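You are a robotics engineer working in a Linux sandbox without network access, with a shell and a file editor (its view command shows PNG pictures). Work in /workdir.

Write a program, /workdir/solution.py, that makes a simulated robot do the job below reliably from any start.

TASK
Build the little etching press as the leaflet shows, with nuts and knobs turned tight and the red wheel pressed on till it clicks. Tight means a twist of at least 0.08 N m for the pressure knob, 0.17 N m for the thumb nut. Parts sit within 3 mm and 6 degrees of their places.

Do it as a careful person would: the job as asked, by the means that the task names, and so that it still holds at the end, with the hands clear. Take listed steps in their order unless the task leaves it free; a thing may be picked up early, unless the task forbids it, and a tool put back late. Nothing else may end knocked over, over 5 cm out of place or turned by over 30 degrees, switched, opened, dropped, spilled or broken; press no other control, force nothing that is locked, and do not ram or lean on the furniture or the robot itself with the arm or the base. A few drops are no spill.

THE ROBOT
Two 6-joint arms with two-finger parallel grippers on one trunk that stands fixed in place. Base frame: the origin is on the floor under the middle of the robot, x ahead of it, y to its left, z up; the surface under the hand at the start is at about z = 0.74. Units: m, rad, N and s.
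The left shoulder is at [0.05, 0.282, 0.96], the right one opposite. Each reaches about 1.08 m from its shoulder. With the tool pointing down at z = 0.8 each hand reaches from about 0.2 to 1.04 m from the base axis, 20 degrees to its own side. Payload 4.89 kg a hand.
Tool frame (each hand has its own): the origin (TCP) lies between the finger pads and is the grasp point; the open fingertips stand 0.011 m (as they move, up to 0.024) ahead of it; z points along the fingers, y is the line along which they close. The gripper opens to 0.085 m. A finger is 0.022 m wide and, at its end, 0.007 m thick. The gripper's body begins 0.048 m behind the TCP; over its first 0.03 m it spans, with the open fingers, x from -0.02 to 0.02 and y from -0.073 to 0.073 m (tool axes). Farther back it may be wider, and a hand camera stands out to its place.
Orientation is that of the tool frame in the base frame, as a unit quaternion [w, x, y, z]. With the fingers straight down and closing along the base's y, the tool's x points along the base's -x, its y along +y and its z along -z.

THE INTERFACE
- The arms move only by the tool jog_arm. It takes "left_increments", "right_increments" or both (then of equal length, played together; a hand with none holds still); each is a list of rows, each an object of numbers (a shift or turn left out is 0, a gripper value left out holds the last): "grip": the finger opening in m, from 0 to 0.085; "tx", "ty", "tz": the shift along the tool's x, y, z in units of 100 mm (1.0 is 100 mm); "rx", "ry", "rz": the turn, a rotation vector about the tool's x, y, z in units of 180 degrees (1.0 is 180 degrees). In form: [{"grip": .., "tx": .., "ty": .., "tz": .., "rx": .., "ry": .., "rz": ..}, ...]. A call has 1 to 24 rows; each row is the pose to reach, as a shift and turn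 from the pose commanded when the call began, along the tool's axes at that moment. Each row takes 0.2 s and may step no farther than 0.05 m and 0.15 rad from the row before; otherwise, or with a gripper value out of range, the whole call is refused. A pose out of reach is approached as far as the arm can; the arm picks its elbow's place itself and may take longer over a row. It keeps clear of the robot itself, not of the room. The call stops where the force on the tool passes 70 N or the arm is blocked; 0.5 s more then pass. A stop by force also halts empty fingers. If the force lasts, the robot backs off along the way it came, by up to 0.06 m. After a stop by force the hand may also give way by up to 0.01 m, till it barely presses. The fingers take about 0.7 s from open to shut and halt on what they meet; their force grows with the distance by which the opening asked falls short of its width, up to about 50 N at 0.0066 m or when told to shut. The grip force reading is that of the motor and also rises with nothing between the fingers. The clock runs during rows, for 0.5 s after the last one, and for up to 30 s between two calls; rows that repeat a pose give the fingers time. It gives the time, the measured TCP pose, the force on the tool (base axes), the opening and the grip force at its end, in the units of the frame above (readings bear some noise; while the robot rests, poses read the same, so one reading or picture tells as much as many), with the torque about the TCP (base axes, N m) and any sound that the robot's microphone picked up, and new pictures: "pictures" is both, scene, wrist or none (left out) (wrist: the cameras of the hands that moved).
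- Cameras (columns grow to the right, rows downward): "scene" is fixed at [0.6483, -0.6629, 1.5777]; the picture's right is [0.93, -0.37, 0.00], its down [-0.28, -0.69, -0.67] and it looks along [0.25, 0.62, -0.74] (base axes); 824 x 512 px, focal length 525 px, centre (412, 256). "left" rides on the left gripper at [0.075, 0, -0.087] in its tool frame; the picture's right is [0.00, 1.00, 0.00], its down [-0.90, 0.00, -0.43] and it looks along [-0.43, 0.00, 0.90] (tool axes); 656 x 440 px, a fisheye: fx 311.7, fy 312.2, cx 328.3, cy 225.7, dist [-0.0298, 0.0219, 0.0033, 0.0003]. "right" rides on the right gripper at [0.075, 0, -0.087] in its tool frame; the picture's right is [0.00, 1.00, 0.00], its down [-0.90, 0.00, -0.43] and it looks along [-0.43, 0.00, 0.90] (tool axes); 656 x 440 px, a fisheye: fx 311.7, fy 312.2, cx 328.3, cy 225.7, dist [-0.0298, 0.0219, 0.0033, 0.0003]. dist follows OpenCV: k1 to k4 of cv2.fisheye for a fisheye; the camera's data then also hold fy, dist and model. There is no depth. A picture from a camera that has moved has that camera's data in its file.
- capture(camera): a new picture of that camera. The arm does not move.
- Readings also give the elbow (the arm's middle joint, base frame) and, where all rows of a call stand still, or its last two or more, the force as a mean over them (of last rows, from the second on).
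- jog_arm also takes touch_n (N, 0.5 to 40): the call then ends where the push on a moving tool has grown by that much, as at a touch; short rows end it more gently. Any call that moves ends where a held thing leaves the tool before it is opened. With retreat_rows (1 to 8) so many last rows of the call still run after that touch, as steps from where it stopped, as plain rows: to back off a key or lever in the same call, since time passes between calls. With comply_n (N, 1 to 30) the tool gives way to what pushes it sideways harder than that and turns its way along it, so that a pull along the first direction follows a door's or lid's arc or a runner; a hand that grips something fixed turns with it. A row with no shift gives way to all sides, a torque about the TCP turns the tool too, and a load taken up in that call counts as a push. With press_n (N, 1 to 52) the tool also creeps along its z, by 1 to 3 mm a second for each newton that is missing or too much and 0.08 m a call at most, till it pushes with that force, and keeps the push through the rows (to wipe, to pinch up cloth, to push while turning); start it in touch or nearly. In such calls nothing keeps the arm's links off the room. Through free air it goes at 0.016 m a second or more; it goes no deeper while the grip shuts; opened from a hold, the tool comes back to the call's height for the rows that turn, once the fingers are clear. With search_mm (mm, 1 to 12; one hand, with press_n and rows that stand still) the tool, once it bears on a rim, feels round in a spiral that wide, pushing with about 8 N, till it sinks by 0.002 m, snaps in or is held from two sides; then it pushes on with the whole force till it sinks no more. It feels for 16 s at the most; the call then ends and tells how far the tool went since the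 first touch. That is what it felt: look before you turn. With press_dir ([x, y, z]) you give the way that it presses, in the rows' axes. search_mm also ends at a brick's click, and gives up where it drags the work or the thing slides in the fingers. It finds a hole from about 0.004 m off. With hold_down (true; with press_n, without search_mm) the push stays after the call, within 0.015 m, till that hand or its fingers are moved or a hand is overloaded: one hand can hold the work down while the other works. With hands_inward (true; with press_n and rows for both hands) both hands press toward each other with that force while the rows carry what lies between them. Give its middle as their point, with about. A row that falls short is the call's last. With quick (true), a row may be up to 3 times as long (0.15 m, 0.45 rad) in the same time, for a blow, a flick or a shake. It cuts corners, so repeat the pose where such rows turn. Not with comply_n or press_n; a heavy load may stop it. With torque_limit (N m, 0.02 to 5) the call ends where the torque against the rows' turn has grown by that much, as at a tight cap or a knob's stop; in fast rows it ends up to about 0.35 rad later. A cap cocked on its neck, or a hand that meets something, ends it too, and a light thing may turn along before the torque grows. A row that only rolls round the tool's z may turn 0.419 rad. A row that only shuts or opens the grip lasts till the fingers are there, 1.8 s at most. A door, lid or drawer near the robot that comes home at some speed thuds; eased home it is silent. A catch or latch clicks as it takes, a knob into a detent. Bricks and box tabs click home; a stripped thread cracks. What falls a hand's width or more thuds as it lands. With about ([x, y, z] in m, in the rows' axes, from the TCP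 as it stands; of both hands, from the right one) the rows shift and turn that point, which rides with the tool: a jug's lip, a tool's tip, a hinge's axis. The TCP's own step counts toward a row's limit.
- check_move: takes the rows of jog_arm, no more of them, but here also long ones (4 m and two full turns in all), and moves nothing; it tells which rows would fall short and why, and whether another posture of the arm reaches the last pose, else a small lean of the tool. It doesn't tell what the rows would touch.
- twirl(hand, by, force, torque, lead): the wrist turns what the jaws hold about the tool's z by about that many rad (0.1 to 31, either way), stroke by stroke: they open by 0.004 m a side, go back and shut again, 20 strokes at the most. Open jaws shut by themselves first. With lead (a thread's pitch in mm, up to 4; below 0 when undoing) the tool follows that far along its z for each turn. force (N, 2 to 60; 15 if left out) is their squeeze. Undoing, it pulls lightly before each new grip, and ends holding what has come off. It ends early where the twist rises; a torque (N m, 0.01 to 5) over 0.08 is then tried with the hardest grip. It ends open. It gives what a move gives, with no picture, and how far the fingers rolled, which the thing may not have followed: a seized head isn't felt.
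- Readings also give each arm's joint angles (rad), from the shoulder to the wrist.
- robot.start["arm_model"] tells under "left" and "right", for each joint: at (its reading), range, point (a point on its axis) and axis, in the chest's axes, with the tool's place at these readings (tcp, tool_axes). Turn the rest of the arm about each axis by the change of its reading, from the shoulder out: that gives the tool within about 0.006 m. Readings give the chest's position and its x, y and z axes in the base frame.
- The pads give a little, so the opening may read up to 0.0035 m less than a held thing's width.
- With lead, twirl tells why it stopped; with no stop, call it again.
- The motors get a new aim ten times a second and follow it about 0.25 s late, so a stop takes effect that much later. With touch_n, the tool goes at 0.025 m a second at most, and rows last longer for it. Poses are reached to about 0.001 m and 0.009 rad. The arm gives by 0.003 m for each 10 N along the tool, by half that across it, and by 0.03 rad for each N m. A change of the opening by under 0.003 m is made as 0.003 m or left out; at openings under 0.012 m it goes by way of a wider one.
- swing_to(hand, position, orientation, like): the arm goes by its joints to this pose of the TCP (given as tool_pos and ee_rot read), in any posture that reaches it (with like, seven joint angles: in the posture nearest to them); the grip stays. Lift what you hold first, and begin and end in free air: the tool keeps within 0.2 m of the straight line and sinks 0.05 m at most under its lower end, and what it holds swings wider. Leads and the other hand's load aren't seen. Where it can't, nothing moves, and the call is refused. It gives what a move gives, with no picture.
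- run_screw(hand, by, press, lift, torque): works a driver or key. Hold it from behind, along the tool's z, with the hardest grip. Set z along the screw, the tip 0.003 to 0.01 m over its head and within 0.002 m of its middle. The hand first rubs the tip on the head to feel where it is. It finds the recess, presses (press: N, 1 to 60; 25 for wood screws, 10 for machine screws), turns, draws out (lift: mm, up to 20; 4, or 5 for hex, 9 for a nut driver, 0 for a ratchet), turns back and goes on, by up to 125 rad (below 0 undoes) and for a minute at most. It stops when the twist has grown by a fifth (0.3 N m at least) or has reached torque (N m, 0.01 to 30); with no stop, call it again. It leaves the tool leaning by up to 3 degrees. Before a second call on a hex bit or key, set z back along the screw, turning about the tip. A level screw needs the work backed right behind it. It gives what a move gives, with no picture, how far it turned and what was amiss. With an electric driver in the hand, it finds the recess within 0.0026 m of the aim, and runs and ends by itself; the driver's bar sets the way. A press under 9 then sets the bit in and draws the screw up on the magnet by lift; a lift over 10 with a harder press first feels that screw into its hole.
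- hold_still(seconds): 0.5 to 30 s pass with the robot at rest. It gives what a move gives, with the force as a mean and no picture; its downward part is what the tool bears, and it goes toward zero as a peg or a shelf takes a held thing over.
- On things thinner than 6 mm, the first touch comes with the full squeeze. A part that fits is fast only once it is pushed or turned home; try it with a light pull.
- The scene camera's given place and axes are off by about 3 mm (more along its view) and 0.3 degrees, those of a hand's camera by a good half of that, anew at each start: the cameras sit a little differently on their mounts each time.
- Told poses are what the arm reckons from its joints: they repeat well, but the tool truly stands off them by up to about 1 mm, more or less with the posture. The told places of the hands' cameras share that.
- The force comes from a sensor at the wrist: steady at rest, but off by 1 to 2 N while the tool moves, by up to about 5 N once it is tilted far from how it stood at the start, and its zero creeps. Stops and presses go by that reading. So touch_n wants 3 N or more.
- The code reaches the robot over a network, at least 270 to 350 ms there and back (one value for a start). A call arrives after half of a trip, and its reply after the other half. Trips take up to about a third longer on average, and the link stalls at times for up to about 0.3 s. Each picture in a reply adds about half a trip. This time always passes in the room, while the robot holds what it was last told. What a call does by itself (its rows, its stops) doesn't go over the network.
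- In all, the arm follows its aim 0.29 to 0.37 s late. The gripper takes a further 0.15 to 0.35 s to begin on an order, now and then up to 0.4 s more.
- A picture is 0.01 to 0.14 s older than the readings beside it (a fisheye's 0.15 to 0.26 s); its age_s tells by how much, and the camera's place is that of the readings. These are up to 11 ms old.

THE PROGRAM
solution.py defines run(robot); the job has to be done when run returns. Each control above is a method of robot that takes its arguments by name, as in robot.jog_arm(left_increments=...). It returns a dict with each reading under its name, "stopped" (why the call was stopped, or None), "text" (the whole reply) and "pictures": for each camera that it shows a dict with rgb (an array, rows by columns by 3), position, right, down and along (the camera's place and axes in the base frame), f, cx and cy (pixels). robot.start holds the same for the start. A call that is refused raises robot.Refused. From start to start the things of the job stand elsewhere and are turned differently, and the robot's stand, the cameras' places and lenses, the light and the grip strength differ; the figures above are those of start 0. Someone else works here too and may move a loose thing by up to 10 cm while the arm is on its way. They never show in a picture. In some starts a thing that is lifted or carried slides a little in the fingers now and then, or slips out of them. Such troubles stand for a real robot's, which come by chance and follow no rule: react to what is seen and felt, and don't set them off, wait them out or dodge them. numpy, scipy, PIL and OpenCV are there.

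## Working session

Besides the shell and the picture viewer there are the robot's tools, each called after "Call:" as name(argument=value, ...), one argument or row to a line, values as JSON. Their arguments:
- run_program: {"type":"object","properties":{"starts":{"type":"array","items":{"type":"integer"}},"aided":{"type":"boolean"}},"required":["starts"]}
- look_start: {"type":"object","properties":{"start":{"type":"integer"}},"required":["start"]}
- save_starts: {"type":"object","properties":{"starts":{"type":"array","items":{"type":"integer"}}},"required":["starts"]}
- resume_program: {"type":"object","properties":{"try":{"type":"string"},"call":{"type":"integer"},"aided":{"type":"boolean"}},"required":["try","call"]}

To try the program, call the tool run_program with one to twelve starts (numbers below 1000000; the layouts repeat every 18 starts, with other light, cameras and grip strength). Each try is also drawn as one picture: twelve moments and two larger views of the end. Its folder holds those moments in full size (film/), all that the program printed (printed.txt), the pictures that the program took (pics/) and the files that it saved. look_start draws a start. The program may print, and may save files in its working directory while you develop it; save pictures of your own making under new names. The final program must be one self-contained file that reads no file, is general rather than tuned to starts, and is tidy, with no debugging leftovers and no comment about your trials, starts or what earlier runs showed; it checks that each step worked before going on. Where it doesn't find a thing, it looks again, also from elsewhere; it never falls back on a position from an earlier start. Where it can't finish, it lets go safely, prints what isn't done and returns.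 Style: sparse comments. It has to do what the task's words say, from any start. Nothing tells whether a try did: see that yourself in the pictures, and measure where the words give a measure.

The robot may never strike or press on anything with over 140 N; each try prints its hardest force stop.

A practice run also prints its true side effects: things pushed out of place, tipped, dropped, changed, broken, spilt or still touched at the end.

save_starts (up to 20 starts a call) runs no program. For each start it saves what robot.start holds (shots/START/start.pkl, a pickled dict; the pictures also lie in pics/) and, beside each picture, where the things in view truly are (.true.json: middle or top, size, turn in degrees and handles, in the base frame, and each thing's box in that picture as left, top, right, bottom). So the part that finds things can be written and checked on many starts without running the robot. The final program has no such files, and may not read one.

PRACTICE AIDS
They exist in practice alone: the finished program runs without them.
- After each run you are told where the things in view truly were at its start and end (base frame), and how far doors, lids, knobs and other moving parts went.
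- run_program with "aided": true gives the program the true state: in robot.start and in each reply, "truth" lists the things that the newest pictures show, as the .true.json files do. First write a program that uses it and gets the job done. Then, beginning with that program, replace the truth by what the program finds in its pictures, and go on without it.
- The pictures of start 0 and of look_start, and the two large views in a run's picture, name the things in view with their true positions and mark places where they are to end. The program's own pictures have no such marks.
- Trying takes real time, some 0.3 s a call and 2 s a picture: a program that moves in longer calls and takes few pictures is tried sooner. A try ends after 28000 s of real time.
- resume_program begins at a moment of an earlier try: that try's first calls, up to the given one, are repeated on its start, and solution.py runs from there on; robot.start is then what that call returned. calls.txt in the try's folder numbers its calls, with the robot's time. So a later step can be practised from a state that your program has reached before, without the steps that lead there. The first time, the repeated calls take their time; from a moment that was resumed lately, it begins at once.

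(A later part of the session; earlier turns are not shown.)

View /workdir/start0/pics/000_scene.png

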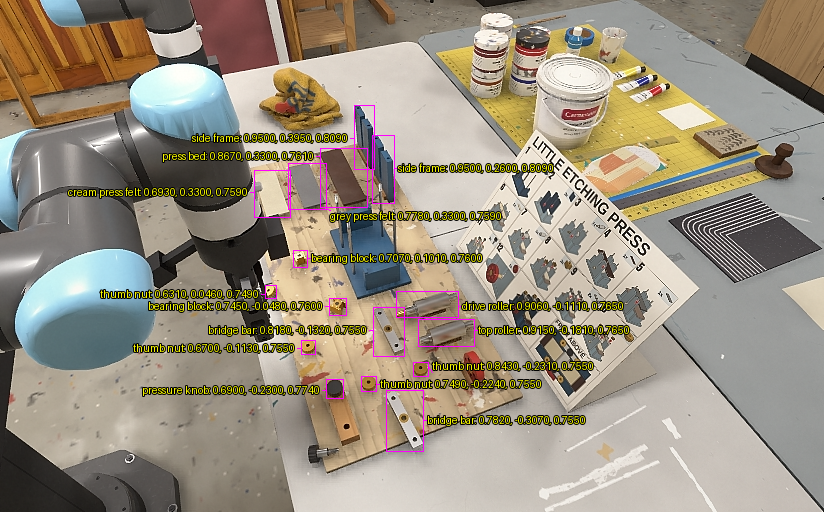

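```bash
cd /workdir; cat runs/009_start0/printed.txt | grep -v '^ ' | cut -c1-220 | head -90; echo; cat runs/014_start0/printed.txt | cut -c1-200 | tail -45; cat runs/016_start0/printed.txt | cut -c1-330
```

```text
[47 128s] hover side frame 0.71 [-1.11  0.64  0.  ]
[48 131s] down None [ 0.55 -0.51 -0.02] 0.29
[49 133s] closed 14.00 14.00 [0.7 0.6 1.1]
[51 140s] held 0.71 [ 0.85 -0.8  -0.72] [ 0.16 -0.15 -0.08]
[51 140s] press 0.59 [-1.07  0.62  0.29] [-0.    0.05  0.09]
[53 144s] lowered True [  0.02  -0.4  129.46] [ 0.  -0.4 -0.5] [ 0.06 -0.04  0.  ]
[54 145s] lowered True [  0.52  -0.2  129.46] [ 0.9  0.  -1.3] [-0.1  -0.23  0.12]
[55 156s] searched [ 1.82 -1.1  49.26] [ 0.7 -0.3 -3.6] chest axes: [[1.0, 0.0, -0.0001], [0.0, 1.0, 0.0], [0.0001, 0.0, 1.0]]
[56 159s] lowered False [ 1.82 -1.1   0.06] [-4.3  0.   4.9] [ 0.29 -0.29  0.15]
[58 164s] placed [-45.09   2.43  -0.15]
[61 179s] hover drive roller 0.39 [-0.41 -0.72  0.  ]
[62 182s] down None [ 0.18 -0.59  0.28] 0.31
[63 184s] closed 31.70 32.00 [-0.7  1.4  0.5]
[65 190s] held 0.47 [ 0.97 -0.31 -0.1 ] [-0.01  0.71  0.21]
[65 190s] press 0.50 [ 0.   -0.14  0.43] [-0.11 -0.16 -0.01]
[67 197s] lowered False [ 0.71 -0.17  0.89] [-0.3  0.2  7.5] [-0.1   0.23  0.02]
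[69 202s] placed [ 0.91 -0.56 34.31]
[72 225s] hover press bed 0.59 [0.64 1.77 0.  ]
[73 228s] down None [ 0.39  0.53 -0.1 ] 0.29
[74 231s] closed 55.90 56.00 [-0.7 -0.6  0.3]
[77 244s] held 0.60 [ 0.19  0.5  -0.47] [-0.63  0.09  0.18]
[77 244s] press 0.49 [-1.    0.13  0.39] [-0.01  0.03  0.03]
[79 250s] lowered True [-0.03  0.28  4.56] [ 0.3 -0.1  1.3] [0.13 0.07 0.01]
[80 252s] lowered True [-0.43  0.18  4.56] [1.1 0.  1.4] [-0.14  0.19 -0.02]
[81 256s] searched [ 0.77  0.78 -0.64] [ 0.2 -0.6  0. ] stopped in row 2 (left hand): it sank and bears again, or is held from two sides; the commanded pose is now the measured one
[82 257s] lowered False [ 1.17  0.68 -0.64] [-2.4  0.5  6.6] [ 0.   -0.03 -0.02]
[84 261s] placed [-0.    0.86 48.44]
[86 270s] hover grey felt 0.54 [0.37 1.79 0.  ]
[87 273s] down None [ 0.18  0.1  -0.22] 0.24
[88 275s] closed 52.00 52.00 [ 0.1 -0.4  0. ]
[91 288s] held 0.67 [ 0.15  0.63 -0.57] [0.48 0.03 0.25]
[91 288s] press 0.51 [-1.63  0.94  0.41] [-0.15 -0.1  -0.11]
[93 294s] lowered False [-0.01  0.29  0.47] [-1.1  0.3  8.5] [0.08 0.19 0.  ]
[95 298s] placed [-1.64  1.1  57.72]
[97 307s] hover cream felt 0.75 [0.37 0.83 0.  ]
[98 310s] down None [-0.35 -0.02 -0.62] 0.35
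[99 312s] closed 52.00 52.00 [-0.3  0.4  0. ]
[101 320s] held 0.81 [-0.58 -0.83 -0.34] [-0.2   0.02 -0.14]
[101 320s] press 0.56 [0.35 1.55 1.91] [-0.04 -0.07  0.07]
[103 325s] lowered False [ 0.19  0.23 -1.81] [-0.2  0.7  5.6] [-0.06  0.1  -0.01]
[105 329s] placed [ 0.44  1.66 62.33]
[108 342s] hover top roller 0.45 [-0.1  -0.83  0.  ]
[109 344s] down None [ 0.23 -0.29  0.36] 0.20
[110 346s] closed 31.70 32.00 [-0.6  0.5 -0.1]
[112 354s] held 0.45 [ 1.21 -0.05 -0.87] [-0.   -0.63 -0.03]
[112 354s] press 0.44 [ 0.26 -0.61  0.22] [ 0.07 -0.05  0.11]
[114 358s] lowered False [ 0.51  0.1  -0.37] [ 0.6 -0.8  5.6] [-0.04 -0.03  0.02]
[116 362s] placed [ 0.99 -0.44 82.9 ]
[120 379s] hover bearing block 0.61 [-1.09  0.42  0.  ]
[121 382s] down None [ 0.01  0.29 -0.91] 0.37
[122 384s] closed 21.30 21.00 [0.2 0.6 0.9]
[124 391s] held 0.53 [ 0.17 -1.75 -0.89] [-0.52 -0.04 -0.01]
[124 391s] press 0.44 [-1.49  0.72  1.12] [ 0.08 -0.09  0.02]
[126 396s] lowered False [ 0.33 -0.15 -0.7 ] [ 1.2 -2.3  5.4] [-0.19 -0.04 -0.01]
[128 400s] placed [44.21  0.31 90.01]
[129 405s] hover bearing block 0.59 [-1.49  0.55  0.  ]
[130 407s] down None [-0.61  0.65 -0.35] 0.27
[131 409s] closed 21.60 21.00 [ 0.3 -0.1  0.3]
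[133 415s] held 0.49 [-0.62 -1.01 -0.5 ] [-0.12 -0.07 -0.03]
[133 415s] press 0.53 [-1.61  1.04  1.46] [0.07 0.01 0.1 ]
[135 420s] lowered False [ 0.41 -0.07 -1.55] [ 3.4 -1.3  4.5] [ 0.01  0.02 -0.04]
[137 424s] placed [-46.01   0.93  89.41]
[139 434s] hover bridge bar 0.77 [0.32 1.38 0.  ]
[140 437s] down None [ 0.26  0.31 -0.31] 0.19
[141 439s] closed 17.90 18.00 [0.3 1.4 1. ]
[143 446s] held 0.74 [ 0.21 -1.28 -0.94] [-0.36 -0.    0.29]
[143 446s] press 0.52 [0.6  1.43 0.77] [ 0.06 -0.02  0.09]
[145 451s] lowered True [ 0.25 -0.58  9.35] [0.  0.6 0.6] [-0.14  0.07  0.  ]
[146 452s] lowered True [ 0.25 -0.48  9.35] [0.5 0.5 0.5] [-0.1   0.1  -0.04]
[147 458s] searched [-1.45 -1.38 -0.95] [0.7 0.1 2.5] stopped in row 2 (left hand): it sank and bears again, or is held from two sides; the commanded pose is now the measured one
[148 459s] lowered False [-1.45 -1.38 -0.95] [-0.2  0.2  5.9] [-0.11  0.06  0.  ]
[150 463s] placed [ 44.5   -0.09 118.89]
[152 473s] hover bridge bar 0.62 [ 0.27 -0.27  0.  ]
[153 476s] down None [-0.09  0.1  -0.13] 0.15
[154 478s] closed 17.90 18.00 [0.3 0.2 0.1]
[157 490s] held 0.67 [ 0.05  0.82 -0.68] [ 0.23 -0.03  0.13]
[157 490s] press 0.59 [0.4  0.38 0.66] [ 0.11  0.16 -0.07]
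[159 494s] lowered False [ 0.32  0.23 -0.83] [-0.3 -0.1  5.2] [-0.05 -0.04  0.  ]
[161 498s] placed [-44.35   0.67 118.83]

[256 768s] hover pressure knob 0.50 [-0.89  0.28  0.  ]
[257 771s] down None [ 1.1  -0.42 -0.05] 0.11
[258 773s] closed 26.80 26.60 [ 0.2 -0.1  0.6]
[260 780s] held 0.39 [ 1.59 -0.64 -0.94] [-0.18 -0.11 -0.  ]
[260 780s] press 0.52 [-1.24 -0.    0.31] [ 0.12 -0.04  0.06]
[262 784s] knob at [-44.79   0.34 121.23]
[263 786s] knob at [-44.89   0.34 121.23] [3.2 1.2 7.3]
[266 796s] standing 0.51 [-0.05  1.42  0.01]
[270 807s] stroke 179.98 120.73 26.50 [-1.6 -1.9  0.1] 0.03 None
[273 818s] stroke 360.21 120.10 26.50 [-1.6 -2.2  0.1] 0.03 None
[276 831s] stroke 540.61 119.48 26.50 [-1.7 -2.3 -0.1] 0.03 None
[279 842s] stroke 720.59 118.85 26.50 [-1.1 -2.  -0.3] 0.03 None
[282 854s] stroke 900.72 118.23 26.50 [-1.2 -2.4  0.3] 0.01 None
[285 865s] stroke 1080.70 117.60 26.50 [-1.7 -4.   0.2] 0.02 None
[288 878s] stroke 1260.94 116.98 26.50 [-5.8 -3.   0. ] 0.01 None
[291 890s] stroke 1441.17 116.35 26.50 [-4.5 -0.8 -0.1] 0.03 None
[294 903s] stroke 1621.15 115.73 26.50 [-4.1 -2.7  3.2] -0.00 None
[297 916s] stroke 1801.38 115.10 26.50 [-4.6 -3.   2.9] 0.00 None
[300 928s] stroke 1981.62 114.47 26.50 [-4.4 -2.8  0. ] 0.01 None
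[303 940s] stroke 2147.48 113.90 26.50 [-0.2  0.4  0.7] -0.10 stopped in row 23 (left hand): the torque grew by the amount asked; the commanded pose is now the measured one
[306 949s] 158 [0.1 0.3 0.3] 0.13 []
[307 950s] 156 [ 0.1  0.  -0.1] 0.14 []
[308 951s] 153 [ 0.   0.1 -0.5] 0.15 []
[309 952s] 150 [ 0.4 -0.8  0.3] 0.16 []
[310 954s] 145 [1.4 0.1 0.1] 0.34 []
[311 955s] 140 [ 0.3 -0.4  0.3] 0.39 []
[312 956s] 130 [ 1.4 -0.8 -0.1] 0.53 []
[313 958s] 120 [ 2.8 -2.   0. ] 0.29 []
[314 959s] 110 [ 1.1 -0.1 -0.5] 0.58 []
[315 961s] 100 [ 2.8 -1.6  0.3] 0.31 []
[316 962s] 80 [-1.1 -3.3  0.4] 0.32 []
[317 964s] 60 [-0.6 -3.4 -0.1] 0.46 []
[318 966s] 40 [-0.7 -2.7  0. ] 0.51 []
[319 967s] 20 [-1.6 -2.5 -0.5] 0.56 []
[321 970s] plan right [-12.9    0.    10.34] [ 0.5   0.   -0.87]
[323 982s] hover red wheel 0.73 [ 0.42 -0.43  0.  ]
[324 985s] down None [ 0.89 -0.93  0.16] 0.21
[325 988s] closed 53.60 54.00 [-1.9  2.3  1.4]
[327 997s] held 0.69 [ 0.52 -0.24  0.52] [-0.   -0.79 -0.03]
[327 997s] press 0.54 [ 0.04  0.14 -0.9 ] [ 0.04  0.01 -0.02]
[329 1002s] wheel at [-63.74   0.47  33.71] ["stopped in row 8 (right hand): the force on the tool changed by as much as was asked; the commanded pose now lies on the row's line, as far along as the tool got"]
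[330 1003s] wheel at [-63.64   0.39  33.61] [-6.1 -0.3  1.5] [ 0.08 -0.1   0.1 ] []
[331 1004s] held 0.67 [-0.38 -0.02  0.03] [ 0.   -0.69 -0.  ]
[331 1004s] touch
[332 1006s] wheel at 15 [-63.84   0.53  33.72] [-15.8  -1.8   2.4] [ 0.11 -0.05  0.08] [] ['stopped', 'text', 'time_s', 'pictures']
[333 1008s] wheel at 25 [-63.65   0.75  33.7 ] [-23.6  -2.6   2.2] [0.1  0.11 0.04] [] ['stopped', 'text', 'time_s', 'pictures']
[334 1010s] wheel at 35 [-60.48   0.87  34.08] [-29.4  -4.2   3.4] [-0.03  0.18 -0.11] ['heard: snap'] ['stopped', 'text', 'time_s', 'heard', 'pictures']
[335 1012s] wheel at 45 [-58.17   1.25  33.89] [-41.1  -6.    5.4] [-0.03  0.24 -0.21] [] ['stopped', 'text', 'time_s', 'pictures']
[336 1014s] wheel at 52 [-44.98   0.5   34.01] [-22.1  -3.6   3.4] [0.15 0.18 0.4 ] [] ['stopped', 'text', 'time_s', 'pictures']
[337 1015s] held 0.62 [-2.25  0.   -0.15] [ 0.   -0.04 -0.  ]
[337 1015s] pressed [-47.11   0.61  33.88]
[340 1021s] wheel [-48.29   0.76  34.04] 0.73
```

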